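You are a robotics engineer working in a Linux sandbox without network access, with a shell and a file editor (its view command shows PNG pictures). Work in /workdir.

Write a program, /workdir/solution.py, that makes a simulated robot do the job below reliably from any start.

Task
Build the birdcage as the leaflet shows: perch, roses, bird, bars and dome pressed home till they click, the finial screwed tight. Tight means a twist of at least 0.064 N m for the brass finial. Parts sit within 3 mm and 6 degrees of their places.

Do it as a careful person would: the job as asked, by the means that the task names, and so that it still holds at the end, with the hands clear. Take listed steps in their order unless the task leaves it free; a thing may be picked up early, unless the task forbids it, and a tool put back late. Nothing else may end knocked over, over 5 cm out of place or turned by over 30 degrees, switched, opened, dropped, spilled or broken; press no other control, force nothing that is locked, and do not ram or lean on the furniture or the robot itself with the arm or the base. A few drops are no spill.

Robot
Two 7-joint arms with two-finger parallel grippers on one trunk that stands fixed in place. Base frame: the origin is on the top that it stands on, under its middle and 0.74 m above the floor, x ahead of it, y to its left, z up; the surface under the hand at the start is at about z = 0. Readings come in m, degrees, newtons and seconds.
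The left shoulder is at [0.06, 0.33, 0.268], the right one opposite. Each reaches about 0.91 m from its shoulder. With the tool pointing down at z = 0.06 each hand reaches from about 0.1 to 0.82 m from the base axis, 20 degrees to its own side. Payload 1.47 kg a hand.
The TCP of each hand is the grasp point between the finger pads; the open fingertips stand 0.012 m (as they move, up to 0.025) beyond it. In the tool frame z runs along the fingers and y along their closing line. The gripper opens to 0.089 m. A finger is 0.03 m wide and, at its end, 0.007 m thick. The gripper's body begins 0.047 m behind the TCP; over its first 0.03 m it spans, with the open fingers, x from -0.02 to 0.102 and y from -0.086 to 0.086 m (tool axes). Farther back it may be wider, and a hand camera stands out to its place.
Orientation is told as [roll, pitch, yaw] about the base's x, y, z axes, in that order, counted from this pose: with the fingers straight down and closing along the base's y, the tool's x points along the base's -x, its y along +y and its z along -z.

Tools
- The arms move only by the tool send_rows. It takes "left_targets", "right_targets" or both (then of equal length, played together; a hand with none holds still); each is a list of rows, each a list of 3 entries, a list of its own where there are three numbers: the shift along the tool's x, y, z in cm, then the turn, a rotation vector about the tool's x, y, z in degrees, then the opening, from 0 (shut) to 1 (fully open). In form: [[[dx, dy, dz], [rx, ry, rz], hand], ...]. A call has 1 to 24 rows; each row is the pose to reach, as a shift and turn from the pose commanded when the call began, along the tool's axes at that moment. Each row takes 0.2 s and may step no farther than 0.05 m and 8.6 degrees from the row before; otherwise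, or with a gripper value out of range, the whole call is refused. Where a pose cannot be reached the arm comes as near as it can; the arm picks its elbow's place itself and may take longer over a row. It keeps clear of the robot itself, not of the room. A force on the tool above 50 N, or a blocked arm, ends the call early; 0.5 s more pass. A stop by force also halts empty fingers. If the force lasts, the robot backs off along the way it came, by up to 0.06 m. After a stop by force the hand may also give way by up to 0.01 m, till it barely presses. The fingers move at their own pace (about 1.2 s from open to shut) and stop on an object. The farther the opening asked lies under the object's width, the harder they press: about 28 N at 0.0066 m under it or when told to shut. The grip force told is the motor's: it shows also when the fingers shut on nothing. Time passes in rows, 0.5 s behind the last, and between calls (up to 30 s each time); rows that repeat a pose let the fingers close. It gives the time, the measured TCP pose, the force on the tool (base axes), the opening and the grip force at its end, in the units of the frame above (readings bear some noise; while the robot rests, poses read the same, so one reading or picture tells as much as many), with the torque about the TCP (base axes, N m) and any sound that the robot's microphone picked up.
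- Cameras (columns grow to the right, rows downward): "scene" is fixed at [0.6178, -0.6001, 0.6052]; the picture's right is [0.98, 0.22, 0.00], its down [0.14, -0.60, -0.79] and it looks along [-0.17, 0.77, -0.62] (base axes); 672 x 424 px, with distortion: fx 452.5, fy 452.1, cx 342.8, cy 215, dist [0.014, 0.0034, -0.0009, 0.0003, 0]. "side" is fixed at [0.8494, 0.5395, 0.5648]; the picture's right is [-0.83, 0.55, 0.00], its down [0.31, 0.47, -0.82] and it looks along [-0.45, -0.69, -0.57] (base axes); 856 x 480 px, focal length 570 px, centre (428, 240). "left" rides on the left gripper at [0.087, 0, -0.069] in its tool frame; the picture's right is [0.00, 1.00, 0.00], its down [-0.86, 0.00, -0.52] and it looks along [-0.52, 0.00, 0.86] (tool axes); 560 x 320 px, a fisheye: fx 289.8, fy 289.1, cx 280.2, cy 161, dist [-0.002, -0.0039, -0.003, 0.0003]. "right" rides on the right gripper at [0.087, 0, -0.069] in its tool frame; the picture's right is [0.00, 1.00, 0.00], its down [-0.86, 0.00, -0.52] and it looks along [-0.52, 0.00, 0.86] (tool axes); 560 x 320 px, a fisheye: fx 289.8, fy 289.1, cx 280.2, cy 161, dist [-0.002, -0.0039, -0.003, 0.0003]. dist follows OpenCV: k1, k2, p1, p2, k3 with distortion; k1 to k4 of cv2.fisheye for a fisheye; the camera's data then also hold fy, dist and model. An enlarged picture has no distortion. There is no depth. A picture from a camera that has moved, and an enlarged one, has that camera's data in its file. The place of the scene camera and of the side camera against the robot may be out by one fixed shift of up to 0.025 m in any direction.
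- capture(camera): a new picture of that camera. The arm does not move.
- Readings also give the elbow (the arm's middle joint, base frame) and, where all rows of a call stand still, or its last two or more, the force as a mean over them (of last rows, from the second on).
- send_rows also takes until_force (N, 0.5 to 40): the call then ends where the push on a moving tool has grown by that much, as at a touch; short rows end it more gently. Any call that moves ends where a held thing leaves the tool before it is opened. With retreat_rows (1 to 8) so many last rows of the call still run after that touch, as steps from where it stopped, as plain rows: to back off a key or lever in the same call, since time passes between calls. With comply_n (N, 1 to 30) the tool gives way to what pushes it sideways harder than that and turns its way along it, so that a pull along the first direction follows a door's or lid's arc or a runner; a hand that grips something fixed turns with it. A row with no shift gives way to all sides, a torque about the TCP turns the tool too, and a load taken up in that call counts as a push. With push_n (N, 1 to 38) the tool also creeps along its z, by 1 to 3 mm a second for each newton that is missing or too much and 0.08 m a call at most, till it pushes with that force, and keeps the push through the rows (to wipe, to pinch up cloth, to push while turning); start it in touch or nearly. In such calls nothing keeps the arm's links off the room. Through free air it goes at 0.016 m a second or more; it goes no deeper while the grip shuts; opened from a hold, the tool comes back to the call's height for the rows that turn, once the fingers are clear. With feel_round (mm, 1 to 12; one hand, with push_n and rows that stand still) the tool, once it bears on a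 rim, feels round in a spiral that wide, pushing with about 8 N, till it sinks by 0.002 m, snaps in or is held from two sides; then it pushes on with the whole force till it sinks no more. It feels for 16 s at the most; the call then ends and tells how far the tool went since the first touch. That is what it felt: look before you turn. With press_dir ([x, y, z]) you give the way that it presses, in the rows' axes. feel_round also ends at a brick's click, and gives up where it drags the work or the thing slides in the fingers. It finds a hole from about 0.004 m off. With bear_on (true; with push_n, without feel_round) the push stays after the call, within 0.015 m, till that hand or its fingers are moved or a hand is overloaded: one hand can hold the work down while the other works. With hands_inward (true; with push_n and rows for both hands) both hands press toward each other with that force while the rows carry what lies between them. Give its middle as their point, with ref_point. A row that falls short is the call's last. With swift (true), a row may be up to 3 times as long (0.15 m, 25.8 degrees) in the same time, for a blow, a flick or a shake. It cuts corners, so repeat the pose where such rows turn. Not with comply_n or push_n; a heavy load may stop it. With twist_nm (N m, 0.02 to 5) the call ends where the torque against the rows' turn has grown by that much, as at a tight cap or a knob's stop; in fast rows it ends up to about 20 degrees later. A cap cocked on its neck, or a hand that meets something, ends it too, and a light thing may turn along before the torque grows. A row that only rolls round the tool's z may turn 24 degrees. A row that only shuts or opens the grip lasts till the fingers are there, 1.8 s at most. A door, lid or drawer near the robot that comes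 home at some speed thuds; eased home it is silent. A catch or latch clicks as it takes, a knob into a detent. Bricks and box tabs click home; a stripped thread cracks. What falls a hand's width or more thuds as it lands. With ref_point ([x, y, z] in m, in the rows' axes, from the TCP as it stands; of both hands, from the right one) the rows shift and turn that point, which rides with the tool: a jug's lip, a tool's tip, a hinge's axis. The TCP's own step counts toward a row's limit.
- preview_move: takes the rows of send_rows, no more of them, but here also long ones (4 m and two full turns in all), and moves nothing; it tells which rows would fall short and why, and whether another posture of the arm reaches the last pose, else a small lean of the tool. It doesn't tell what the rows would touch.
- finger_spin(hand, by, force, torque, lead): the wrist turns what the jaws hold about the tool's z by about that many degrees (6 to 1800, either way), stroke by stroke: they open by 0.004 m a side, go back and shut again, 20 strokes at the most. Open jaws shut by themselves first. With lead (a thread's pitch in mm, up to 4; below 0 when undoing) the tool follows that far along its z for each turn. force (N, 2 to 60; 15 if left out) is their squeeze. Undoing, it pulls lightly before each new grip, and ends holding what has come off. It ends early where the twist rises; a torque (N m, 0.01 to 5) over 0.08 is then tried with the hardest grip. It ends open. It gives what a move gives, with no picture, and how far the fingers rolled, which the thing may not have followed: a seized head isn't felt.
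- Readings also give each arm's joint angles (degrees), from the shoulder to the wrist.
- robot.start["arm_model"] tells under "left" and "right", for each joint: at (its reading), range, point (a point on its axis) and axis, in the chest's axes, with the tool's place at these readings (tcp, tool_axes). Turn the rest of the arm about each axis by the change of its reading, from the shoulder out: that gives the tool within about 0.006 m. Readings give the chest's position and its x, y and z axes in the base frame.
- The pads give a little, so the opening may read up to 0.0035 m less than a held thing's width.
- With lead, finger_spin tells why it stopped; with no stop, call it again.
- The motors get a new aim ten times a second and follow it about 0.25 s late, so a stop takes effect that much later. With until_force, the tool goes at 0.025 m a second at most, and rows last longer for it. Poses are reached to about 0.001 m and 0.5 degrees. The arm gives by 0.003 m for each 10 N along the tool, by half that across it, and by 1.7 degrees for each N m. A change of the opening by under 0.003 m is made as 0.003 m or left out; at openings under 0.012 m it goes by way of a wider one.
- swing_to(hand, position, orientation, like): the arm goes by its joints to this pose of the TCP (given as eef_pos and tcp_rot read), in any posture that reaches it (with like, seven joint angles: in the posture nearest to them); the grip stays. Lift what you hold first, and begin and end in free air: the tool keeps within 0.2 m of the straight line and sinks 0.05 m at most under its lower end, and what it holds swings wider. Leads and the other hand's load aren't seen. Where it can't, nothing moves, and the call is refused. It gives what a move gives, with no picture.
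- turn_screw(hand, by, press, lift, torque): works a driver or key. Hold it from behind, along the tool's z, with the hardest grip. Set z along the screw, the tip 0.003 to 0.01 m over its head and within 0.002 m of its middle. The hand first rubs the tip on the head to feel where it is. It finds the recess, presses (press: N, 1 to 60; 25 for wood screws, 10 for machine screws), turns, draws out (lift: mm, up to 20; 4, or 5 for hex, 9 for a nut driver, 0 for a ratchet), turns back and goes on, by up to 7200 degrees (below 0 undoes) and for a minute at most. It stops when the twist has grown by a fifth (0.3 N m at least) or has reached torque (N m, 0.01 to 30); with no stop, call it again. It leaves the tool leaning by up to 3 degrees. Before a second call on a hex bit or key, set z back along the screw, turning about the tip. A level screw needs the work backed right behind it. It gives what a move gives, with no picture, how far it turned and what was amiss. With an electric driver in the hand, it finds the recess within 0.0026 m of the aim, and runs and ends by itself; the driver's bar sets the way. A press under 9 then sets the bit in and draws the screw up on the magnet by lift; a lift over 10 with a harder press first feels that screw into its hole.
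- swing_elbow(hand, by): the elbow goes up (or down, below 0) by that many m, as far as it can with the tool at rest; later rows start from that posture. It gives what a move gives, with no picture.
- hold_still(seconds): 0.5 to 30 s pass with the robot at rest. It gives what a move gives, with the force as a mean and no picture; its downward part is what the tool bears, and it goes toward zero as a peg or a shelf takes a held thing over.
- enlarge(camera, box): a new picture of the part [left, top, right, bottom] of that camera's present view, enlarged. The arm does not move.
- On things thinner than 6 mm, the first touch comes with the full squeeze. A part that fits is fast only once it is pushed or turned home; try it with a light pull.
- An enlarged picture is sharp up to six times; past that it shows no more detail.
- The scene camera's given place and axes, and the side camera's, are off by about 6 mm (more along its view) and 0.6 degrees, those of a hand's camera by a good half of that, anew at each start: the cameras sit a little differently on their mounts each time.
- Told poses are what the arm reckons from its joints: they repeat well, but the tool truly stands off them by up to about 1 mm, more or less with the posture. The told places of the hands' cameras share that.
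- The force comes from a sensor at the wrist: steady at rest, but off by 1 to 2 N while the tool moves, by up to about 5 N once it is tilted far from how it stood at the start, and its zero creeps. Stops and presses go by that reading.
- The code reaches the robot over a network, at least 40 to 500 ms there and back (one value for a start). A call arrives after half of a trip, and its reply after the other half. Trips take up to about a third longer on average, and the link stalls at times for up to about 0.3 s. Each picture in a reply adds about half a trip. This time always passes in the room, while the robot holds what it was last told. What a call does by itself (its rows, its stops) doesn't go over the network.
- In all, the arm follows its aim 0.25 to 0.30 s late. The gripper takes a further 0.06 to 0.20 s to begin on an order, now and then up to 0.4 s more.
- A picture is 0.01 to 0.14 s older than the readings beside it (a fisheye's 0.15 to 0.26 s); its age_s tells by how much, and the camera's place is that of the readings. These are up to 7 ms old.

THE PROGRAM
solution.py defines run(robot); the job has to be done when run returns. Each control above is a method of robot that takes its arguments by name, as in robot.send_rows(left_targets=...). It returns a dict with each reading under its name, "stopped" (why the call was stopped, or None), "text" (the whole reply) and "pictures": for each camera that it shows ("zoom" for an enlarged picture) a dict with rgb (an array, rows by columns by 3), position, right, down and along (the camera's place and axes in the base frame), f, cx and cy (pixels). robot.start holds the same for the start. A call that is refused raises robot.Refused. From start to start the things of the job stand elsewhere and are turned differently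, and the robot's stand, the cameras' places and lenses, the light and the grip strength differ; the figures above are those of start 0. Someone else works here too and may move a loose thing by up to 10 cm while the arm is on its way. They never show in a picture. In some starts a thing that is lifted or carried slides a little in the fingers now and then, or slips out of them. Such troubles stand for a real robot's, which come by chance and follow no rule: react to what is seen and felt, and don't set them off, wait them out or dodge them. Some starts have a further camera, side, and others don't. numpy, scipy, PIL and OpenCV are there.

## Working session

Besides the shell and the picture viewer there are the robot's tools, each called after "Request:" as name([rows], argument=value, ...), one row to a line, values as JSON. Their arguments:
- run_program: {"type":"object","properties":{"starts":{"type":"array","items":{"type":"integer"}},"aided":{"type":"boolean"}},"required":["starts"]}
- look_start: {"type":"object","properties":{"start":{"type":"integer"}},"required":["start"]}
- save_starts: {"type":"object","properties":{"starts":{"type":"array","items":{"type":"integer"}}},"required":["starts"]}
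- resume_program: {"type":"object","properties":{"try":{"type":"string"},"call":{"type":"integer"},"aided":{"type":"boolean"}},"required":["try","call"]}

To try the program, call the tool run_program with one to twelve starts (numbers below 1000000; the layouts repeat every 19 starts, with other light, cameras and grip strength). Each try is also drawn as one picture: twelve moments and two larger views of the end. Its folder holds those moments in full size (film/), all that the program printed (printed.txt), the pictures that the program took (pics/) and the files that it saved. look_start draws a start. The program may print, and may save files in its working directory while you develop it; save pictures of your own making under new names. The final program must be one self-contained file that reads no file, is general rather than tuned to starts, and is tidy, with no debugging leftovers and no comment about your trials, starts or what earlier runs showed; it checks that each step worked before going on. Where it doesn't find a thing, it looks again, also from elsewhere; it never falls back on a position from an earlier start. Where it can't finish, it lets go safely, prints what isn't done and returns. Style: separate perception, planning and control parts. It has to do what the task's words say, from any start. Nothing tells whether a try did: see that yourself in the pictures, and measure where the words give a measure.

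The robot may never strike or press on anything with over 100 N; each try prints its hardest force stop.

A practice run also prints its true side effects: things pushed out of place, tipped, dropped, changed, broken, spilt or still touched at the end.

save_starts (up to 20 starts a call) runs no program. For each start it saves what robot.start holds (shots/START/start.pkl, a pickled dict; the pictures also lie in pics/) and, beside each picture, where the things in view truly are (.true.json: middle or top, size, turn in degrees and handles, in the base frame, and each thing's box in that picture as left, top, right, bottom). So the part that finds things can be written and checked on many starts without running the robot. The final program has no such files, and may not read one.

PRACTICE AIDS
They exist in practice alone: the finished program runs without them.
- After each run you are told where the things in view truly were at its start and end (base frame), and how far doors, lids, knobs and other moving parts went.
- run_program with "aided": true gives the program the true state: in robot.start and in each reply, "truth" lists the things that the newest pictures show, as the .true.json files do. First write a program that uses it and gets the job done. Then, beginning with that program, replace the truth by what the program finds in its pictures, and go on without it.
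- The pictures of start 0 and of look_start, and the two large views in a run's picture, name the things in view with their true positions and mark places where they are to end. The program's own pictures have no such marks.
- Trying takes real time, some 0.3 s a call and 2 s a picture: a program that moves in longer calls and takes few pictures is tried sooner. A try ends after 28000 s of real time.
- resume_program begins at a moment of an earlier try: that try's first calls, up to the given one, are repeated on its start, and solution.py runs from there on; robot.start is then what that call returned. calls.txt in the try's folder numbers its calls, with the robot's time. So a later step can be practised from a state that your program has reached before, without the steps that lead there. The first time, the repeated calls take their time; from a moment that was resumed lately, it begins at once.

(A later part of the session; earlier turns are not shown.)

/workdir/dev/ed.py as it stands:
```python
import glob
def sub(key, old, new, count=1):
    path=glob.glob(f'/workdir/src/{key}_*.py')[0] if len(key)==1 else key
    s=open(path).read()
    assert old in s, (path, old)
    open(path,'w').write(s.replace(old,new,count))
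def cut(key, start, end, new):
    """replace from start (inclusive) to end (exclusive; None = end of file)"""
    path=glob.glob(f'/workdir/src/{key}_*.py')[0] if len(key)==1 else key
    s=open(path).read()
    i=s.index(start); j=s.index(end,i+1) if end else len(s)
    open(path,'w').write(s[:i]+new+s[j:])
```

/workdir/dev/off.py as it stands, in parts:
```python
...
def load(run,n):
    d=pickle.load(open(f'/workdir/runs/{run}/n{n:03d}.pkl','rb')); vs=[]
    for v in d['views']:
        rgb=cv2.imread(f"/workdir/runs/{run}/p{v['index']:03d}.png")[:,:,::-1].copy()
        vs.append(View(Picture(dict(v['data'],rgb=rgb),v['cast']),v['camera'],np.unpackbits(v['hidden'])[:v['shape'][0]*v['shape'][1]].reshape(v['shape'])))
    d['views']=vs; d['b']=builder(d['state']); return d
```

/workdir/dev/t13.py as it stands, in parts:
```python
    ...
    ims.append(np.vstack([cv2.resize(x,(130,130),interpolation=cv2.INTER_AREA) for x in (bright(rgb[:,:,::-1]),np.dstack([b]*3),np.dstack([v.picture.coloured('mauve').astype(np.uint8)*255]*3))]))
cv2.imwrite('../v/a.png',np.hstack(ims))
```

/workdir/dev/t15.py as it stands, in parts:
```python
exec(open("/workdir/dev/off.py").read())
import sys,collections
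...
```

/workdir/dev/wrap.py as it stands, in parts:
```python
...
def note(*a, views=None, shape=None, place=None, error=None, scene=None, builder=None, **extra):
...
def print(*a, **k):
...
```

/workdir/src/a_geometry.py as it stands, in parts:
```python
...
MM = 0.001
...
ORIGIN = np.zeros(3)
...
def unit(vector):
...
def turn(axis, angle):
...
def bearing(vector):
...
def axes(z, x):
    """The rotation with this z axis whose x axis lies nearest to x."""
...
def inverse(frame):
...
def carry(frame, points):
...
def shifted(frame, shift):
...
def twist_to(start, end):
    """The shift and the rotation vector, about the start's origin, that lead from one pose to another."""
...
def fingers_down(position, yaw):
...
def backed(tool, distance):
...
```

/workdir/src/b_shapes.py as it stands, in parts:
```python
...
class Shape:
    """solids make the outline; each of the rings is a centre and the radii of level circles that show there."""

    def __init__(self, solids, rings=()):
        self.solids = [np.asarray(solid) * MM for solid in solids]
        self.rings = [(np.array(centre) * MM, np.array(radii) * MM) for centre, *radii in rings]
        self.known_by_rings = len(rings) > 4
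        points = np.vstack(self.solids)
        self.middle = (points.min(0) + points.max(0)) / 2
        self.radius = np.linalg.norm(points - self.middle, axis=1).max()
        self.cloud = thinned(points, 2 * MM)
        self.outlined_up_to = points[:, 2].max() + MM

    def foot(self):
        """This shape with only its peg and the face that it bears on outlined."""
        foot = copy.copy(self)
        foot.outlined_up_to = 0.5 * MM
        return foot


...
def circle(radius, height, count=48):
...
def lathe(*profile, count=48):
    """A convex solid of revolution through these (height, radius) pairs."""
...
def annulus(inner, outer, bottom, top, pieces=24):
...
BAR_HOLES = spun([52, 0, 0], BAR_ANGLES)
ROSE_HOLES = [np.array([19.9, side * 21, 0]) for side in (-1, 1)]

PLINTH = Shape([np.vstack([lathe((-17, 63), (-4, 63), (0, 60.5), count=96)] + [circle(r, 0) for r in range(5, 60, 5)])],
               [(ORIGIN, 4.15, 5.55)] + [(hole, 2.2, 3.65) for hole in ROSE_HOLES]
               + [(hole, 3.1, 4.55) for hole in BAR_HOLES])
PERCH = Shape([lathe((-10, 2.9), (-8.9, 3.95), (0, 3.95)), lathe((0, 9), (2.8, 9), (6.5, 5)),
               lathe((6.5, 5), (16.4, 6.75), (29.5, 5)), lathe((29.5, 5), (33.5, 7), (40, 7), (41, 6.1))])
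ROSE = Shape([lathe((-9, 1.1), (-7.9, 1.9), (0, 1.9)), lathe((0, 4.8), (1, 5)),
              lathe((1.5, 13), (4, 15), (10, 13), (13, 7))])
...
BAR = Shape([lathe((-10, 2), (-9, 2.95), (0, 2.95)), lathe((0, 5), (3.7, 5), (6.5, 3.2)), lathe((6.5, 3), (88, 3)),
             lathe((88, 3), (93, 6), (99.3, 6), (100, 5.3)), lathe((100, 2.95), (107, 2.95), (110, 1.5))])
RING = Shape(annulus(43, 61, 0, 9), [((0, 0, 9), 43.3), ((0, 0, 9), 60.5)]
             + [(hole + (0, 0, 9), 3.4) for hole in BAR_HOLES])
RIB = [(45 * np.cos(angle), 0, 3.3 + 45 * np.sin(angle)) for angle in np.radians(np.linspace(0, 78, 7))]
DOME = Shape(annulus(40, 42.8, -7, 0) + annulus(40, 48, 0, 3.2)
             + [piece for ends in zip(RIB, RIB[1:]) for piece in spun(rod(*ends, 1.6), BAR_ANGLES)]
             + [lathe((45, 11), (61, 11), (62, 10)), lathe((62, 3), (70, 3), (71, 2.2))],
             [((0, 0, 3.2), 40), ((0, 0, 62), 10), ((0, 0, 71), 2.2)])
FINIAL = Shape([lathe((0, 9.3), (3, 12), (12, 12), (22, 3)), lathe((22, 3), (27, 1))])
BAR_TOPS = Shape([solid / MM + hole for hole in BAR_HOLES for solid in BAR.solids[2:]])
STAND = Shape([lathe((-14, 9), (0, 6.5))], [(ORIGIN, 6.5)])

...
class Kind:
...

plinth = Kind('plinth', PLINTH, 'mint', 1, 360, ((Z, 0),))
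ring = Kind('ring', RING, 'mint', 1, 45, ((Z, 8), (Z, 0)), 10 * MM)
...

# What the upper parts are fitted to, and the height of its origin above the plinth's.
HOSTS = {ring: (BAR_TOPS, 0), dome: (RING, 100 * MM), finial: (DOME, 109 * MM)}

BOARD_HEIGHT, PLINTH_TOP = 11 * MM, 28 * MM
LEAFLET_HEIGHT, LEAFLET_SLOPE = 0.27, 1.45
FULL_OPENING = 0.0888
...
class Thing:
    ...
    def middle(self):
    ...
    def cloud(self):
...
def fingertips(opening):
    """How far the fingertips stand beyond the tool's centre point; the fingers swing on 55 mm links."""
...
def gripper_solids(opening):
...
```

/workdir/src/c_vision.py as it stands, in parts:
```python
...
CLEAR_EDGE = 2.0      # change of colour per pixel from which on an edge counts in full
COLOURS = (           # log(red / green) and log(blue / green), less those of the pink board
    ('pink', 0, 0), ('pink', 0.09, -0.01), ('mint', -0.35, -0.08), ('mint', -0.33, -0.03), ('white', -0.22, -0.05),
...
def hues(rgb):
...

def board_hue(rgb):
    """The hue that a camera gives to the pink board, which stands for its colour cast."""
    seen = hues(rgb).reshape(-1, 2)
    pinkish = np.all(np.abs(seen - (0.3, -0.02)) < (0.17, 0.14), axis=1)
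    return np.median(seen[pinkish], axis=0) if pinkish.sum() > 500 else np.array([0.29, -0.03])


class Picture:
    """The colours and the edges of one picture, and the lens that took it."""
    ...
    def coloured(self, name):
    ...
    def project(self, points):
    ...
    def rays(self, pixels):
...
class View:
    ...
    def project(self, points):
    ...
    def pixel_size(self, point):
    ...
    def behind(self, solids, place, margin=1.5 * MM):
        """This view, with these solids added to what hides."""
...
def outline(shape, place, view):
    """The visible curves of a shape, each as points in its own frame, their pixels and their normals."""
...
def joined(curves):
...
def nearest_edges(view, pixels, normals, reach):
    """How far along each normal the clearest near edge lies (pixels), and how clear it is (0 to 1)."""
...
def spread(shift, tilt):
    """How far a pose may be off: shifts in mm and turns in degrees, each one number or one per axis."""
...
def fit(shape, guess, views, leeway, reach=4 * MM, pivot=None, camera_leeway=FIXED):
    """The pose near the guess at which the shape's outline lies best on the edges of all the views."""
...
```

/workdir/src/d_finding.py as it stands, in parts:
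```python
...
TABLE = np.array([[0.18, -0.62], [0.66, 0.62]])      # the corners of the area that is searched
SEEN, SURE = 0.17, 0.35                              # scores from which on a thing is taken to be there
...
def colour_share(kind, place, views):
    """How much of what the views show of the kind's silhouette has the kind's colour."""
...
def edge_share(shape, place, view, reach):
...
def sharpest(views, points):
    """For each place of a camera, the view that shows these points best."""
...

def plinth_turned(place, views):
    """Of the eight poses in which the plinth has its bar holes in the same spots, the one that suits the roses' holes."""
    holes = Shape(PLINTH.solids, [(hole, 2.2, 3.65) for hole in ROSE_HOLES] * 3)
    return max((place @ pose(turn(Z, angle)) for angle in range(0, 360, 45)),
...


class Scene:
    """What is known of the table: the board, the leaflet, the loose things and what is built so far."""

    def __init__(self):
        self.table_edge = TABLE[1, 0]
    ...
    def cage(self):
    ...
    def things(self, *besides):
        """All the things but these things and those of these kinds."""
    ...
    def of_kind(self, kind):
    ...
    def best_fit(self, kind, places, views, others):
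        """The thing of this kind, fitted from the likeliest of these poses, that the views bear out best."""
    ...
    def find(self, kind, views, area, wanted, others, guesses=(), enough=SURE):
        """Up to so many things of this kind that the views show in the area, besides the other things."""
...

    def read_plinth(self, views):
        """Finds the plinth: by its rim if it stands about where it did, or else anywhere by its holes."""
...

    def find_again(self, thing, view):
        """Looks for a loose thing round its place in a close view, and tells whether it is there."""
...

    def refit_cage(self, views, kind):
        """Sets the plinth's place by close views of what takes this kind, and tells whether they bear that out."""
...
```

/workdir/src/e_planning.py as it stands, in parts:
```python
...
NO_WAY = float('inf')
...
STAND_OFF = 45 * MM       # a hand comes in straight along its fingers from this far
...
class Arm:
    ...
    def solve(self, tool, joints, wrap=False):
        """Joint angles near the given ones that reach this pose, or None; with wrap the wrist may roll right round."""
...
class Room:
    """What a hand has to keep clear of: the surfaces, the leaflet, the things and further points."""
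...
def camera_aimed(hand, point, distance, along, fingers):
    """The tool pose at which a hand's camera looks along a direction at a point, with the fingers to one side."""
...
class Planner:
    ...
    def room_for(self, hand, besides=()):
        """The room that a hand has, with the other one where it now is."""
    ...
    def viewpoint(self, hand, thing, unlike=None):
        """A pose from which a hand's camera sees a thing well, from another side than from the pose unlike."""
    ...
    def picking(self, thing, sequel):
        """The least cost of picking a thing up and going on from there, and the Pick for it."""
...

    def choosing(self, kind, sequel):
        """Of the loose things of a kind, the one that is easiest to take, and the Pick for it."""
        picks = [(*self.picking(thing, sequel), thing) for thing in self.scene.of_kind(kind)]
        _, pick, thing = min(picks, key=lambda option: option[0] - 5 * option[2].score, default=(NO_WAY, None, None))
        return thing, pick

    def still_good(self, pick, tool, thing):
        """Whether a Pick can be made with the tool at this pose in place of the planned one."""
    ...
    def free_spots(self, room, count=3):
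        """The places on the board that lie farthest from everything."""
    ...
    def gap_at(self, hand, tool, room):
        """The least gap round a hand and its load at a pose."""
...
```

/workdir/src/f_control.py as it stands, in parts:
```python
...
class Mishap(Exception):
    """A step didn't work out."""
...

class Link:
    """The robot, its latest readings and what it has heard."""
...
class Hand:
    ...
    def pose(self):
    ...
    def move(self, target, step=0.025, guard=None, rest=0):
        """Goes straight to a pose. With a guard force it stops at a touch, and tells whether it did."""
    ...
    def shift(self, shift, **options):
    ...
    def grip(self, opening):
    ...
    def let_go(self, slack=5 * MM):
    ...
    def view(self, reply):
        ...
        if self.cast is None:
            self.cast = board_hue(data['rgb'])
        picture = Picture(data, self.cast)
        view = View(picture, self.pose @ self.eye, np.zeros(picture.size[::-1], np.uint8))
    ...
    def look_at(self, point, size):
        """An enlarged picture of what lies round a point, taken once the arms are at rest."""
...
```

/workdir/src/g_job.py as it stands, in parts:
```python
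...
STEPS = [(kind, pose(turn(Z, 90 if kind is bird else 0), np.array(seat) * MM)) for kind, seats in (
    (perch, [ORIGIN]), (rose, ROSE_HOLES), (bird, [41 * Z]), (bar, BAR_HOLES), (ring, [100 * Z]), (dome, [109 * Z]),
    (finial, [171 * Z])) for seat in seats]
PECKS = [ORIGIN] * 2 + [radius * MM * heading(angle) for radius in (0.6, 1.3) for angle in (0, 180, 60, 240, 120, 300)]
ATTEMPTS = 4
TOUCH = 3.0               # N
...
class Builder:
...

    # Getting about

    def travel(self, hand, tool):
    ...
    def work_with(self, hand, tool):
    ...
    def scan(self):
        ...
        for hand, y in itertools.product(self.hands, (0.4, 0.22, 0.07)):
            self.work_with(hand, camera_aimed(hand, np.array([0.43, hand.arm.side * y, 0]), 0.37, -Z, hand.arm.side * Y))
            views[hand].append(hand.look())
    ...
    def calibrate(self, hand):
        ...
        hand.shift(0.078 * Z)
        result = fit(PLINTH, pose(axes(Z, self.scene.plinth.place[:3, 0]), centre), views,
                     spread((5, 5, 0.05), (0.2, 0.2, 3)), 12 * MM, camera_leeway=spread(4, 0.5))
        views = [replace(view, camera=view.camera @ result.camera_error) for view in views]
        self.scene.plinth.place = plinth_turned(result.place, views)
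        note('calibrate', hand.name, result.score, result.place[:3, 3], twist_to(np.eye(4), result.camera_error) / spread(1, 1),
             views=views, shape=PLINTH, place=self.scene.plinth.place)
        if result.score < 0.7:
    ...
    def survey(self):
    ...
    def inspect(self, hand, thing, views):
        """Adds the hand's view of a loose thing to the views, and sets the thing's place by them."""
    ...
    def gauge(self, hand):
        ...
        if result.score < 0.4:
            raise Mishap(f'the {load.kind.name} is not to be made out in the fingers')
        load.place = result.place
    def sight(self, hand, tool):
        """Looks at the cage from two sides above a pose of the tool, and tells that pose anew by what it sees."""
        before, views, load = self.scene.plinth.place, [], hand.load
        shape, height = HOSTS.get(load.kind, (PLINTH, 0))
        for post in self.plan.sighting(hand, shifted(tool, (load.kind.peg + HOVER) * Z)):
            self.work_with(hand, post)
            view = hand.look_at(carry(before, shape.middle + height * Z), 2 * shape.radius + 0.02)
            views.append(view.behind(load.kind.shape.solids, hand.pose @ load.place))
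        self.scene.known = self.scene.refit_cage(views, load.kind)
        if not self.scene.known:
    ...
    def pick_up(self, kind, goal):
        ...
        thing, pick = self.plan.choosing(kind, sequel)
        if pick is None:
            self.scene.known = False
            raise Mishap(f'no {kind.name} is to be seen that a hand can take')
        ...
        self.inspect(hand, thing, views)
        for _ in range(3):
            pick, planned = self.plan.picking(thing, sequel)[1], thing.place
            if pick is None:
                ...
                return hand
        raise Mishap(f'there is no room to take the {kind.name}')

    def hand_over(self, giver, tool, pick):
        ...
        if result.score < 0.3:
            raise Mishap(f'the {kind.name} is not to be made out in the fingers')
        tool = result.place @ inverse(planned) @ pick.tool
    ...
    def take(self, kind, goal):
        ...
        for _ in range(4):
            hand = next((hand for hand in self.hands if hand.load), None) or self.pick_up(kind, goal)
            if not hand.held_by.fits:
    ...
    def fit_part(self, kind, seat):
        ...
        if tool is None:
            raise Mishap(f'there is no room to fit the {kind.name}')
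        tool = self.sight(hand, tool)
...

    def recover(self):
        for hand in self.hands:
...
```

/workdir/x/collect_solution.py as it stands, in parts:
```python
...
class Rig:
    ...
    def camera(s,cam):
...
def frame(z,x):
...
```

```bash
cd /workdir/dev && cat > t16.py <<'E'
exec(open("/workdir/dev/off.py").read())
def marks(v,sh,place):
    im=v.picture.rgb[:,:,::-1].copy()
    pts,px,nm=joined(outline(sh,place,v)); off,cl=nearest_edges(v,px,nm,2.0)
    for u,o,c in zip(px[::2],off[::2],cl[::2]):
        cv2.circle(im,tuple(np.round(u*16).astype(int)),8,(0,200,0) if abs(o)<1.5 and c>0.5 else (0,0,255) if c>0.5 else (255,0,0),-1,cv2.LINE_AA,4)
    return im
ims=[]
for n in (68,71,74,77):
    d=load('023_start18',n); b=d['b']; h=[h for h in b.hands if h.load][0]; vs=[]
    for v in d['views']:
        T=v.camera@inverse(h.eye); v=replace(v,hidden=np.zeros_like(v.hidden)).behind(gripper_solids(h.opening)[:8],T,0.5*MM).behind(DOME.solids,T@h.load.place); vs.append(v)
    g=b.scene.plinth.place@pose(position=0.1*Z)
    r=fit(RING,g,vs,spread((4,4,1),(0.2,0.2,4)),8*MM); print(g[:3,3],r.score,r.place[:3,3],bearing(r.place[:3,0]))
    if n==68: ims+=[marks(v,RING,r.place)[:330] for v in vs]
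    if n==71: ims+=[marks(v,RING,r.place)[:330] for v in vs]
cv2.imwrite('../v/a.png',np.vstack([np.hstack(ims[:2]),np.hstack(ims[2:])]))
for run in ('023_start0','023_start7','023_start2'):
    d=load(run,1); vs=[replace(v,camera=v.camera@d['error']) for v in d['views']]
    print(bearing(d['place'][:3,0]),bearing(plinth_turned(d['place'],vs)[:3,0]))
E
python3 t16.py
```

```text
[ 0.3793 -0.0008  0.1271] 0.39174753 [ 0.3784 -0.0007  0.1242] 1.5386092540330916
[ 0.3783 -0.0018  0.1272] 0.3956797 [ 0.378  -0.0015  0.1264] 1.5411118912726176
[ 0.3781 -0.0014  0.1273] 0.5281096 [ 0.3787 -0.0019  0.1286] 1.3211006112290737
[ 0.378  -0.0015  0.1274] 0.42716208 [ 0.3787 -0.002   0.1283] 1.4295362415955621
-89.8424512144547 0.1575902534595575
-90.20114708607083 -0.20113992138269876
0.14986227987212905 0.14986227987212905
```

View /workdir/v/a.png

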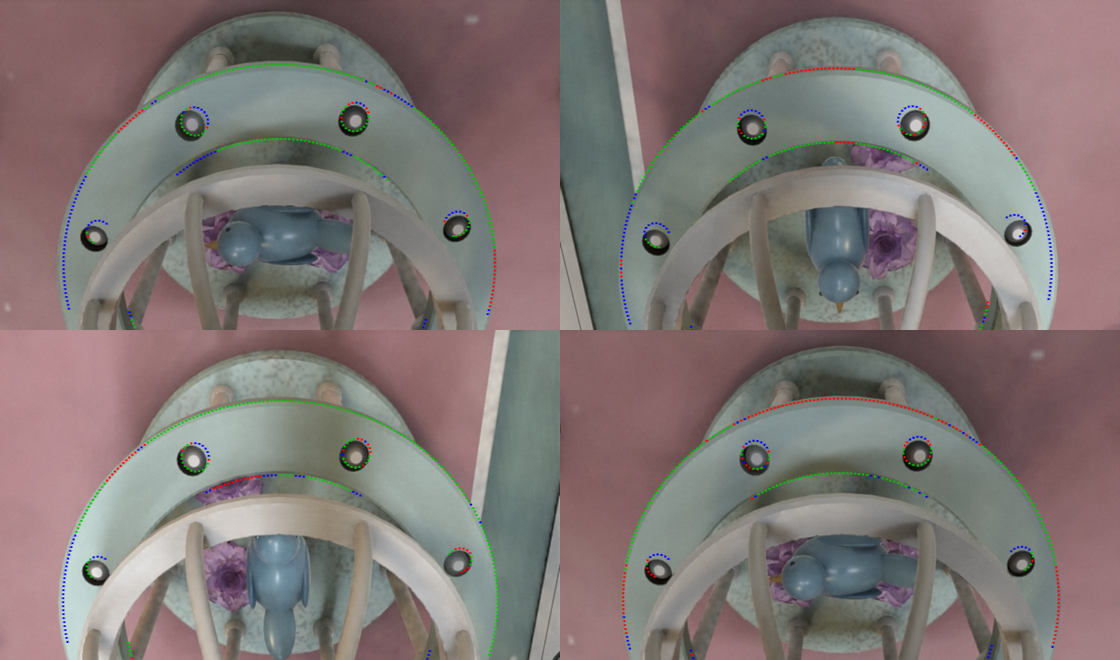

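```bash
cd /workdir/dev && PYTHONPATH=. python3 - <<'E'
from ed import *
sub('b','''RING = Shape(annulus(43, 61, 0, 9), [((0, 0, 9), 43.3), ((0, 0, 9), 60.5)]
             + [(hole + (0, 0, 9), 3.4) for hole in BAR_HOLES])''','''RING_HOLES = [(hole + (0, 0, 9), 3.4) for hole in BAR_HOLES]
RING = Shape(annulus(43, 61, 0, 9), [((0, 0, 9), 43.3), ((0, 0, 9), 60.5), *RING_HOLES])''')
sub('b','dome: (RING, 100 * MM)','dome: (Shape(annulus(43, 61, 0, 9), RING_HOLES), 100 * MM)')
E
sed -i 's/r=fit(RING,g/RING=HOSTS[dome][0]; r=fit(RING,g/' t16.py; python3 t16.py | head -4
```

```text
[ 0.3793 -0.0008  0.1271] 0.8298616 [ 0.3787 -0.0012  0.1277] 1.6241661475604627
[ 0.3783 -0.0018  0.1272] 0.84168994 [ 0.3786 -0.0014  0.1284] 1.666903355476737
[ 0.3781 -0.0014  0.1273] 0.8658942 [ 0.3784 -0.0014  0.1281] 1.7496906567433177
[ 0.378  -0.0015  0.1274] 0.8614691 [ 0.3787 -0.0013  0.128 ] 1.639113433012948
```

```bash
cd /workdir/dev && cat > t17.py <<'E'
exec(open("/workdir/dev/off.py").read())
import glob
ims=[]
for run in ('019_start18','023_start0','023_start7','023_start10','023_start18'):
    for f in sorted(glob.glob(f'../runs/{run}/n*_inspect.jpg')):
        n=int(f.split('/')[-1][1:4]); t=pickle.load(open(f[:-12]+'.pkl','rb'))
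        if t['text'][1]!='rose' or len(t['views'])<2 or (run=='019_start18' and n>11): continue
        d=load(run,n)
        for v in d['views'][-2:]:
            size=v.pixel_size(d['place'][:3,3]); m=v.picture.coloured('mauve').astype(np.float32)
            lab=v.picture.smooth
            p=(lab[...,1]-lab[...,2])/(lab[...,0]+10)*m
            s=cv2.GaussianBlur(p,(0,0),3*MM/size); y,x=np.unravel_index(np.argmax(s),s.shape)
            im=v.picture.rgb[:,:,::-1].copy(); im[m==0]//=2
            cv2.circle(im,(int(x),int(y)),9,(0,255,255),-1)
            c=v.project(d['place'][:3,3]+0.005*Z)[0]; r=int(0.024/size)
            ims.append(cv2.resize(cv2.getRectSubPix(im,(2*r,2*r),tuple(map(float,c))),(150,150),interpolation=cv2.INTER_AREA))
while len(ims)%10: ims.append(ims[0]*0)
cv2.imwrite('../v/a.png',np.vstack([np.hstack(ims[i:i+10]) for i in range(0,len(ims),10)]))
E
python3 t17.py
```

```text
(no output)
```

View /workdir/v/a.png

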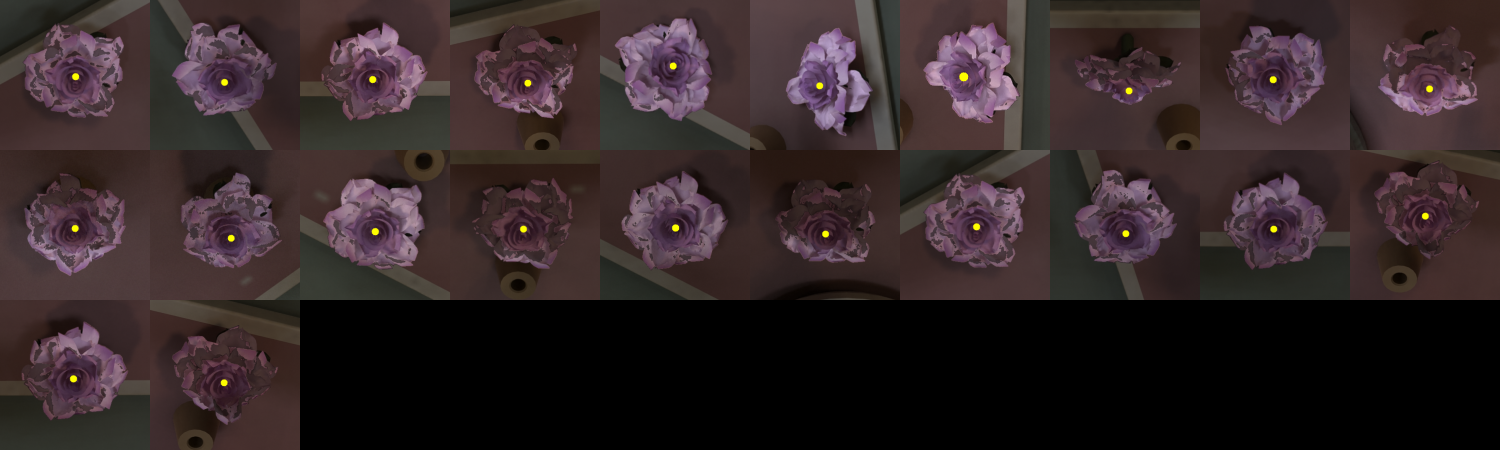

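```bash
cd /workdir && PYTHONPATH=dev python3 - <<'E'
from ed import *
# ---- shapes
sub('b','''    """solids make the outline; each of the rings is a centre and the radii of level circles that show there."""

    def __init__(self, solids, rings=()):''','''    """solids make the outline; each of the rings is a centre and the radii of level circles that show there."""

    def __init__(self, solids, rings=(), known_by_rings=False):''')
sub('b','self.known_by_rings = len(rings) > 4','self.known_by_rings = known_by_rings')
cut('b','PLINTH = Shape(','PERCH = Shape(','''PLINTH_BODY = [np.vstack([lathe((-17, 63), (-4, 63), (0, 60.5), count=96)] + [circle(r, 0) for r in range(5, 60, 5)])]
PLINTH_HOLES = ([(ORIGIN, 4.15, 5.55)] + [(hole, 2.2, 3.65) for hole in ROSE_HOLES]
                + [(hole, 3.1, 4.55) for hole in BAR_HOLES])
PLINTH = Shape(PLINTH_BODY)
''')
sub('b','((0, 0, 9), 60.5), *RING_HOLES])','((0, 0, 9), 60.5), *RING_HOLES], True)')
sub('b','''BAR_TOPS = Shape([solid / MM + hole for hole in BAR_HOLES for solid in BAR.solids[2:]])
''','')
sub('b',"plinth = Kind('plinth', PLINTH, 'mint', 1, 360,","plinth = Kind('plinth', PLINTH, 'mint', 1, 0,")
cut('b','# What the upper parts','BOARD_HEIGHT,','''# What each part is fitted to, in the plinth's frame.
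HOLES = Shape(PLINTH_BODY, PLINTH_HOLES, True)
HOSTS = {perch: HOLES, rose: HOLES, bird: HOLES, bar: HOLES,
         ring: Shape([solid / MM + hole for hole in BAR_HOLES for solid in BAR.solids[2:]]),
         dome: Shape(annulus(43, 61, 100, 109), [(hole + (0, 0, 109), 3.4) for hole in BAR_HOLES], True),
         finial: Shape([solid / MM + (0, 0, 109) for solid in DOME.solids], [((0, 0, 171), 10), ((0, 0, 180), 2.2)])}

''')
sub('b','''RING_HOLES = [(hole + (0, 0, 9), 3.4) for hole in BAR_HOLES]
RING = Shape(annulus(43, 61, 0, 9), [((0, 0, 9), 43.3), ((0, 0, 9), 60.5), *RING_HOLES], True)''','''RING = Shape(annulus(43, 61, 0, 9), [((0, 0, 9), 43.3), ((0, 0, 9), 60.5)]
             + [(hole + (0, 0, 9), 3.4) for hole in BAR_HOLES], True)''')
# ---- finding
cut('d','def plinth_turned(','class Scene:','')
cut('d','    def read_plinth(','    def find_again','''    def cage_turned(self, place, views, step):
        """The plinth's pose, turned about its axis to where the free holes and the coloured parts show best."""
        seats = [thing.place[:3, 3] / MM for thing in self.built]
        free = [hole for hole in PLINTH_HOLES if not any(np.allclose(hole[0], seat) for seat in seats)]
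        holes = [Shape(PLINTH_BODY, [hole], True) for hole in free]

        def likeness(turned):
            return (sum(edge_share(hole, turned, view, 1.5 * MM) for hole in holes for view in views) / len(views)
                    + sum(3 * colour_share(thing.kind, turned @ thing.place, views)
                          for thing in self.built if thing.kind in (rose, bird)))

        return max((place @ pose(turn(Z, angle)) for angle in range(0, 360, step)), key=likeness)

    def read_plinth(self, views):
        """Finds the plinth by its rim and its turn by what is on it, and tells whether it is there."""
        for thing in self.find(plinth, views, TABLE, 1, [], [self.plinth.place] if self.plinth else ()):
            view = min(sharpest(views, thing.cloud), key=lambda view: view.pixel_size(thing.middle))
            start = pose(axes(Z, (self.plinth or thing).place[:3, 0]), (*thing.place[:2, 3], PLINTH_TOP))
            place = fit(PLINTH, start, [view], spread((9, 9, 0.01), 0.01), 12 * MM).place
            self.plinth = Thing(plinth, self.cage_turned(place, [view], 3), thing.score)
            return True
        return False

''')
cut('d','    def refit_cage',None,'''    def refit_cage(self, views, host):
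        """Sets the plinth's place by close views of a host, and tells whether they bear that out."""
        place = self.plinth.place
        top = carry(place, host.cloud)[:, 2].max()
        for thing in self.things():
            if np.linalg.norm(thing.middle - self.plinth.middle) < 0.2 and thing.cloud[:, 2].max() > top + 3 * MM:
                views = [view.behind(thing.kind.shape.solids, thing.place) for view in views]
        result = fit(host, place, views, spread((4, 4, 1), (0.2, 0.2, 4)), 8 * MM)
        note('sight', result.score, twist_to(place, result.place) / spread(1, 1), views=views, shape=host, place=result.place)
        if result.score > 0.5:
            self.plinth.place = result.place
        return result.score > 0.5
''')
# ---- job
sub('g','result = fit(PLINTH, pose(axes','result = fit(HOLES, pose(axes')
sub('g','plinth_turned(result.place, views)','self.scene.cage_turned(result.place, views, 45)')
sub('g','views=views, shape=PLINTH, place=self.scene.plinth.place)','views=views, shape=HOLES, place=self.scene.plinth.place)')
sub('g','''        before, views, load = self.scene.plinth.place, [], hand.load
        shape, height = HOSTS.get(load.kind, (PLINTH, 0))
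''','''        before, views, load, host = self.scene.plinth.place, [], hand.load, HOSTS[hand.load.kind]
''')
sub('g','hand.look_at(carry(before, shape.middle + height * Z), 2 * shape.radius + 0.02)','hand.look_at(carry(before, host.middle), 0.15)')
sub('g','refit_cage(views, load.kind)','refit_cage(views, host)')
E
cd dev; cat > t18.py <<'E'
exec(open("/workdir/dev/off.py").read())
import glob
for f in sorted(glob.glob('../runs/02[23]*/n*_survey.jpg')):
    run=f.split('/')[2]; n=int(f.split('/')[-1][1:4])
    if n>3 and (run,n) not in (('023_start18',50),('023_start18',69),('023_start10',13)) and not (run[:3]=='022' and n<6): continue
    d=load(run,n); s=d['b'].scene; old=s.plinth.place
    for guess in (0,1):
        s.plinth=Thing(plinth,old@pose(turn(Z,17),(0.02,0.01,0))) if guess else None
        t0=time.time(); ok=s.read_plinth(d['views']); print(run,n,len(s.built),ok,round(s.plinth.score,2),s.plinth.place[:3,3].round(4),round(bearing(s.plinth.place[:3,0]),1),round(time.time()-t0,1))
E
python3 t18.py
```

```text
022_start18 5 12 True 0.39 [ 0.3806 -0.0009  0.028 ] -0.0 0.9
022_start18 5 12 True 0.39 [ 0.3806 -0.0009  0.028 ] -0.0 0.8
023_start0 3 0 True 0.81 [0.3802 0.     0.028 ] 0.3 1.1
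023_start0 3 0 True 0.81 [0.3802 0.     0.028 ] 2.0 1.0
023_start10 3 0 True 0.85 [ 0.3803 -0.0002  0.028 ] -0.8 1.2
023_start10 3 0 True 0.85 [ 0.3803 -0.0002  0.028 ] -1.0 1.0
023_start10 13 2 True 0.79 [ 0.3797 -0.0009  0.028 ] -0.5 1.1
023_start10 13 2 True 0.79 [ 0.3797 -0.0009  0.028 ] -1.2 1.0
023_start18 3 0 True 0.85 [ 0.3794 -0.0006  0.028 ] -0.0 1.1
023_start18 3 0 True 0.85 [ 0.3794 -0.0006  0.028 ] 2.2 1.0
023_start18 50 10 True 0.52 [ 0.3784 -0.0001  0.028 ] 0.4 1.0
023_start18 50 10 True 0.52 [ 0.3784 -0.0001  0.028 ] -1.2 1.0
023_start18 69 13 True 0.18 [0.544  0.4567 0.028 ] 0.2 0.7
023_start18 69 13 True 0.18 [0.5439 0.4568 0.028 ] 17.1 0.8
023_start2 3 0 True 0.87 [ 0.3806 -0.0002  0.028 ] -0.6 1.1
023_start2 3 0 True 0.87 [ 0.3806 -0.0002  0.028 ] -1.2 1.0
023_start7 3 0 True 0.64 [ 0.3812 -0.      0.028 ] -0.1 1.2
023_start7 3 0 True 0.64 [ 0.3812 -0.      0.028 ] -1.0 1.0
```

```bash
cd /workdir && PYTHONPATH=dev python3 - <<'E'
from ed import *
cut('d','''        for thing in self.find(plinth, views''','    def find_again','''        found = self.best_fit(plinth, [self.plinth.place], views, self.cage()[1:]) if self.plinth else None
        if found is None or found.score < SURE:
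            found = next(iter(self.find(plinth, views, TABLE, 1, [])), None)
        if found is None or found.score < 0.25:
            return False
        view = min(sharpest(views, found.cloud), key=lambda view: view.pixel_size(found.middle))
        start = pose(axes(Z, (self.plinth or found).place[:3, 0]), (*found.place[:2, 3], PLINTH_TOP))
        place = fit(PLINTH, start, [view], spread((5, 5, 0.01), 0.01), 8 * MM).place
        self.plinth = Thing(plinth, self.cage_turned(place, [view], 3), found.score)
        return True

''')
E
cd dev; sed -i 's/(0.02,0.01,0))) if guess else None/(0.02,0.01,0))) if guess else Thing(plinth,old@pose(position=(0.002,0.003,0)))/' t18.py; python3 t18.py | grep start18
```

```text
022_start18 5 12 True 0.51 [ 0.3806 -0.0009  0.028 ] 1.0 0.5
022_start18 5 12 True 0.39 [ 0.3806 -0.0009  0.028 ] -0.0 0.9
023_start18 3 0 True 0.85 [ 0.3794 -0.0006  0.028 ] 0.2 0.6
023_start18 3 0 True 0.85 [ 0.3794 -0.0006  0.028 ] 2.2 1.1
023_start18 50 10 True 0.74 [ 0.3784 -0.0001  0.028 ] -0.2 0.6
023_start18 50 10 True 0.52 [ 0.3784 -0.0001  0.028 ] -1.2 1.0
023_start18 69 13 True 0.7 [ 0.3789 -0.0009  0.028 ] 0.1 0.5
023_start18 69 13 False 0.0 [0.3983 0.0083 0.0272] 17.1 0.5
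```

```bash
cd /workdir && PYTHONPATH=dev python3 - <<'E'
from ed import *
cut('g','''    def recover(self):''',None,'''    # The job as a whole

    def draw_back(self):
        for hand in self.hands:
            if self.plan.gap_at(hand, hand.pose, self.plan.room_for(hand)) < 0.02:
                hand.aim = hand.pose
                hand.move(backed(hand.pose, STAND_OFF), step=5 * MM, guard=8)

    def put_down(self, hand):
        """Lowers the load over a free spot, whichever way it sits in the fingers, and lets go of it there."""
        self.scene.known = False
        spot = next(self.plan.free_spots(Room(self.scene)))
        self.work_with(hand, fingers_down(spot + 0.25 * Z, 130 * hand.arm.side))
        hand.move(shifted(hand.aim, spot + (fingertips(hand.opening) + 3 * MM) * Z - hand.aim[:3, 3]), step=4 * MM, guard=TOUCH)
        hand.let_go()
        hand.shift(0.12 * Z, step=0.01)

    def attempt(self, action, *arguments):
        """Tells whether an action worked, and prints what went wrong if it didn't."""
        try:
            action(*arguments)
        except Mishap as mishap:
            print(f'{mishap}.'.capitalize())
            self.scene.known &= not isinstance(mishap, Loss)
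            if action != self.draw_back:
                self.attempt(self.draw_back)
            if isinstance(mishap, BadGrip):
                self.attempt(self.put_down, self.holder())
            return False
        return True

    def next_step(self):
        note('step', len(self.scene.built), builder=self)
        if not self.scene.known:
            self.survey()
            note('step', len(self.scene.built), 'surveyed', builder=self)
        self.fit_part(*STEPS[len(self.scene.built)])

    def build(self):
        failures = 0
        while len(self.scene.built) < len(STEPS) and failures < ATTEMPTS:
            failures = 0 if self.attempt(self.next_step) else failures + 1
        if self.holder():
            self.attempt(self.put_down, self.holder())
        for hand in self.hands:
            self.attempt(self.park, hand)
        left = [kind.name for kind, _ in STEPS[len(self.scene.built):]]
        print(f'Not fitted: {", ".join(left)}.' if left else 'The birdcage is built.')


def run(robot):
    Builder(robot).build()
''')
sub('g','''    # Getting about
''','''    def holder(self):
        return next((hand for hand in self.hands if hand.load), None)

    # Getting about
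''')
sub('g','hand = next((hand for hand in self.hands if hand.load), None) or self.pick_up','hand = self.holder() or self.pick_up')
sub('f','''class Link:''','''class BadGrip(Mishap):
    """A part is of no use the way it sits in the fingers."""


class Link:''')
sub('g',"raise Mishap(f'the {load.kind.name} is not to be made out","raise BadGrip(f'the {load.kind.name} is not to be made out")
sub('g',"raise Mishap(f'the {kind.name} is not to be made out","raise BadGrip(f'the {kind.name} is not to be made out")
sub('g',"raise Mishap(f'there is no room to fit","raise BadGrip(f'there is no room to fit")
sub('g','ATTEMPTS = 4','ATTEMPTS = 5')
# choosing: inspect even when no grasp is planned yet
cut('e','    def choosing(','    def still_good','''    def choosing(self, kind, sequel):
        """Of the loose things of a kind, the one that is easiest to take, and the Pick for it if there is one."""
        picks = [(*self.picking(thing, sequel), thing) for thing in self.scene.of_kind(kind)]
        _, pick, thing = min(picks, key=lambda option: min(option[0], 99) - 5 * option[2].score, default=(NO_WAY, None, None))
        return thing, pick

''')
cut('g','''        if pick is None:
            self.scene.known = False''','''        for _ in range(3):
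            pick, planned''','''        if thing is None:
            self.scene.known = False
            raise Mishap(f'no {kind.name} is to be seen')
        hand, views = pick.hand if pick else self.hands[int(thing.middle[1] < 0)], []
        hand.grip(FULL_OPENING)
        for _ in range(1 if pick else 2):
            self.work_with(hand, self.plan.viewpoint(hand, thing, unlike=pick.tool if pick else hand.pose))
            self.inspect(hand, thing, views)
''')
sub('g',"""        raise Mishap(f'there is no room to take the {kind.name}')""","""        thing.score = 0
        raise Mishap(f'there is no room to take the {kind.name}')""")
sub('g','''            self.work_with(hand, camera_aimed(hand, np.array([0.43''','''            if not hand.load and hand.asked < FULL_OPENING:
                hand.grip(FULL_OPENING)
            self.work_with(hand, camera_aimed(hand, np.array([0.43''')
# local colour cast
sub('c','''def board_hue(rgb):
    """The hue that a camera gives to the pink board, which stands for its colour cast."""
    seen = hues(rgb).reshape(-1, 2)
    pinkish = np.all(np.abs(seen - (0.3, -0.02)) < (0.17, 0.14), axis=1)
    return np.median(seen[pinkish], axis=0) if pinkish.sum() > 500 else np.array([0.29, -0.03])
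''','''def board_hue(rgb, expected):
    """The hue of the pink board in a picture, which stands for the cast of the camera and the light."""
    seen = hues(rgb)[::3, ::3].reshape(-1, 2)
    pinkish = np.all(np.abs(seen - expected - (0.03, -0.02)) < (0.17, 0.14), axis=1)
    return np.median(seen[pinkish], axis=0) if pinkish.mean() > 0.08 else expected
''')
sub('f','''            self.cast = board_hue(data['rgb'])
        picture = Picture(data, self.cast)''','''            self.cast = board_hue(data['rgb'], USUAL_BOARD_HUE)
        picture = Picture(data, board_hue(data['rgb'], self.cast))''')
sub('c','''COLOURS = (   ''','''USUAL_BOARD_HUE = np.array([0.28, -0.01])
COLOURS = (   ''')
E
sed -i "s/vs.append(View(Picture(dict(v\['data'\],rgb=rgb),v\['cast'\])/vs.append(View(Picture(dict(v['data'],rgb=rgb),board_hue(rgb,v['cast']))/" dev/off.py; cd dev; python3 t17.py
```

```text
(no output)
```

View /workdir/v/a.png

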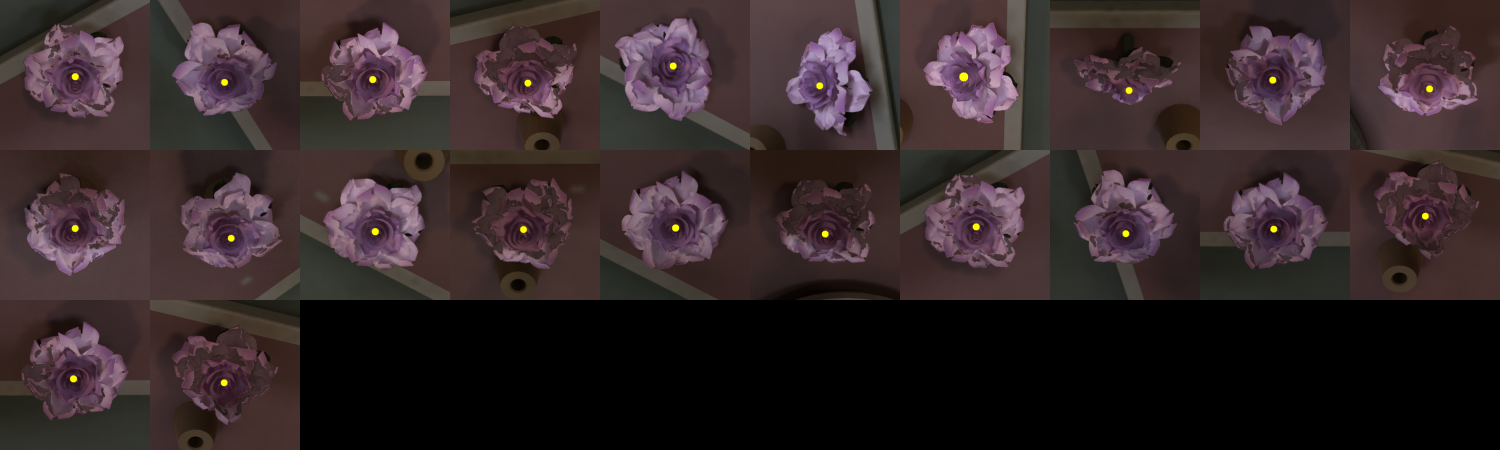

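```bash
cd /workdir && PYTHONPATH=dev python3 - <<'E'
from ed import *
sub('d','''class Scene:''','''def rose_marks(view, point):
    """The pixels of the bud and of the petals' middle of a rose near a point, and the petals' area; or None."""
    size, (column, row) = view.pixel_size(point), view.project(point)[0]
    rows, columns = np.indices(view.hidden.shape)
    mauve = view.picture.coloured('mauve') & (view.hidden == 0) & (np.hypot(columns - column, rows - row) < 0.03 / size)
    if not mauve.any():
        return None
    lightness, red, yellow = np.moveaxis(view.picture.smooth, 2, 0)
    purple = cv2.GaussianBlur((red - yellow) / (lightness + 10) * mauve, (0, 0), 3 * MM / size)
    bud = np.unravel_index(np.argmax(purple), purple.shape)
    dense = cv2.GaussianBlur(np.float32(mauve), (0, 0), 1.5 * MM / size) > 0.35
    labels = cv2.connectedComponents(np.uint8(dense))[1]
    if not labels[bud]:
        return None
    moments = cv2.moments(cv2.convexHull(cv2.findNonZero(np.uint8(labels == labels[bud]))))
    return np.array([bud[::-1], np.array([moments['m10'], moments['m01']]) / max(moments['m00'], 1)]), moments['m00'] * size ** 2


class Scene:''')
E
cd dev; cat > t19.py <<'E'
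exec(open("/workdir/dev/off.py").read())
import glob
def tri(rays):
    A=sum(np.eye(3)-np.outer(d,d) for o,d in rays); return np.linalg.solve(A,sum((np.eye(3)-np.outer(d,d))@o for o,d in rays))
for run in ('019_start18','020_start18','023_start0','023_start7','023_start10','023_start18'):
    for f in sorted(glob.glob(f'../runs/{run}/n*_inspect.jpg')):
        n=int(f.split('/')[-1][1:4]); t=pickle.load(open(f[:-12]+'.pkl','rb'))
        if t['text'][1]!='rose' or len(t['views'])<2: continue
        d=load(run,n); p=carry(d['place'],ROSE.middle); ms=[rose_marks(v,p) for v in d['views']]
        out=[tri([(v.camera[:3,3],unit(v.camera[:3,:3]@v.picture.rays(m[0][k:k+1])[0])) for v,m in zip(d['views'],ms)]) for k in (0,1)]
        print(run,n,(out[0]/MM).round(1),(out[1]/MM).round(1),[round(m[1]/MM**2) for m in ms])
E
python3 t19.py
```

```text
019_start18 2 [560.2 141.7  28.4] [559.7 141.3  22.9] [736, 710]
019_start18 4 [554.9 -17.6  29.8] [554.7 -16.8  26. ] [716, 583]
019_start18 8 [550.4 136.1  24.4] [553.3 136.1  20.6] [792, 619]
019_start18 11 [550.9 135.9  27.3] [554.5 137.5  26. ] [694, 333]
019_start18 14 [549.7 135.8  25.8] [552.6 136.3  21.7] [766, 366]
019_start18 17 [549.8 136.2  25.7] [552.6 136.5  21.7] [730, 364]
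019_start18 21 [549.7 135.8  26. ] [552.6 136.5  22.3] [767, 339]
020_start18 2 [559.9 141.7  27.8] [559.6 141.1  23.3] [735, 713]
020_start18 6 [555.  -17.6  29.8] [554.9 -16.9  26.2] [715, 584]
023_start0 10 [403.4 -97.3  30.9] [401.9 -96.   28.8] [724, 366]
023_start7 10 [526.6 117.1  33.2] [524.8 117.6  28.3] [671, 714]
023_start10 10 [549.9 114.7  28.6] [549.  113.3  25. ] [767, 563]
023_start10 15 [540.4 212.3  29.7] [540.5 211.9  26.2] [757, 575]
023_start18 9 [559.7 141.7  29.1] [559.3 141.3  23.3] [730, 701]
023_start18 13 [555.  -17.3  27.8] [554.7 -16.2  23.6] [716, 530]
023_start18 16 [555.2 -17.6  28.6] [555.  -16.4  24.6] [717, 559]
```

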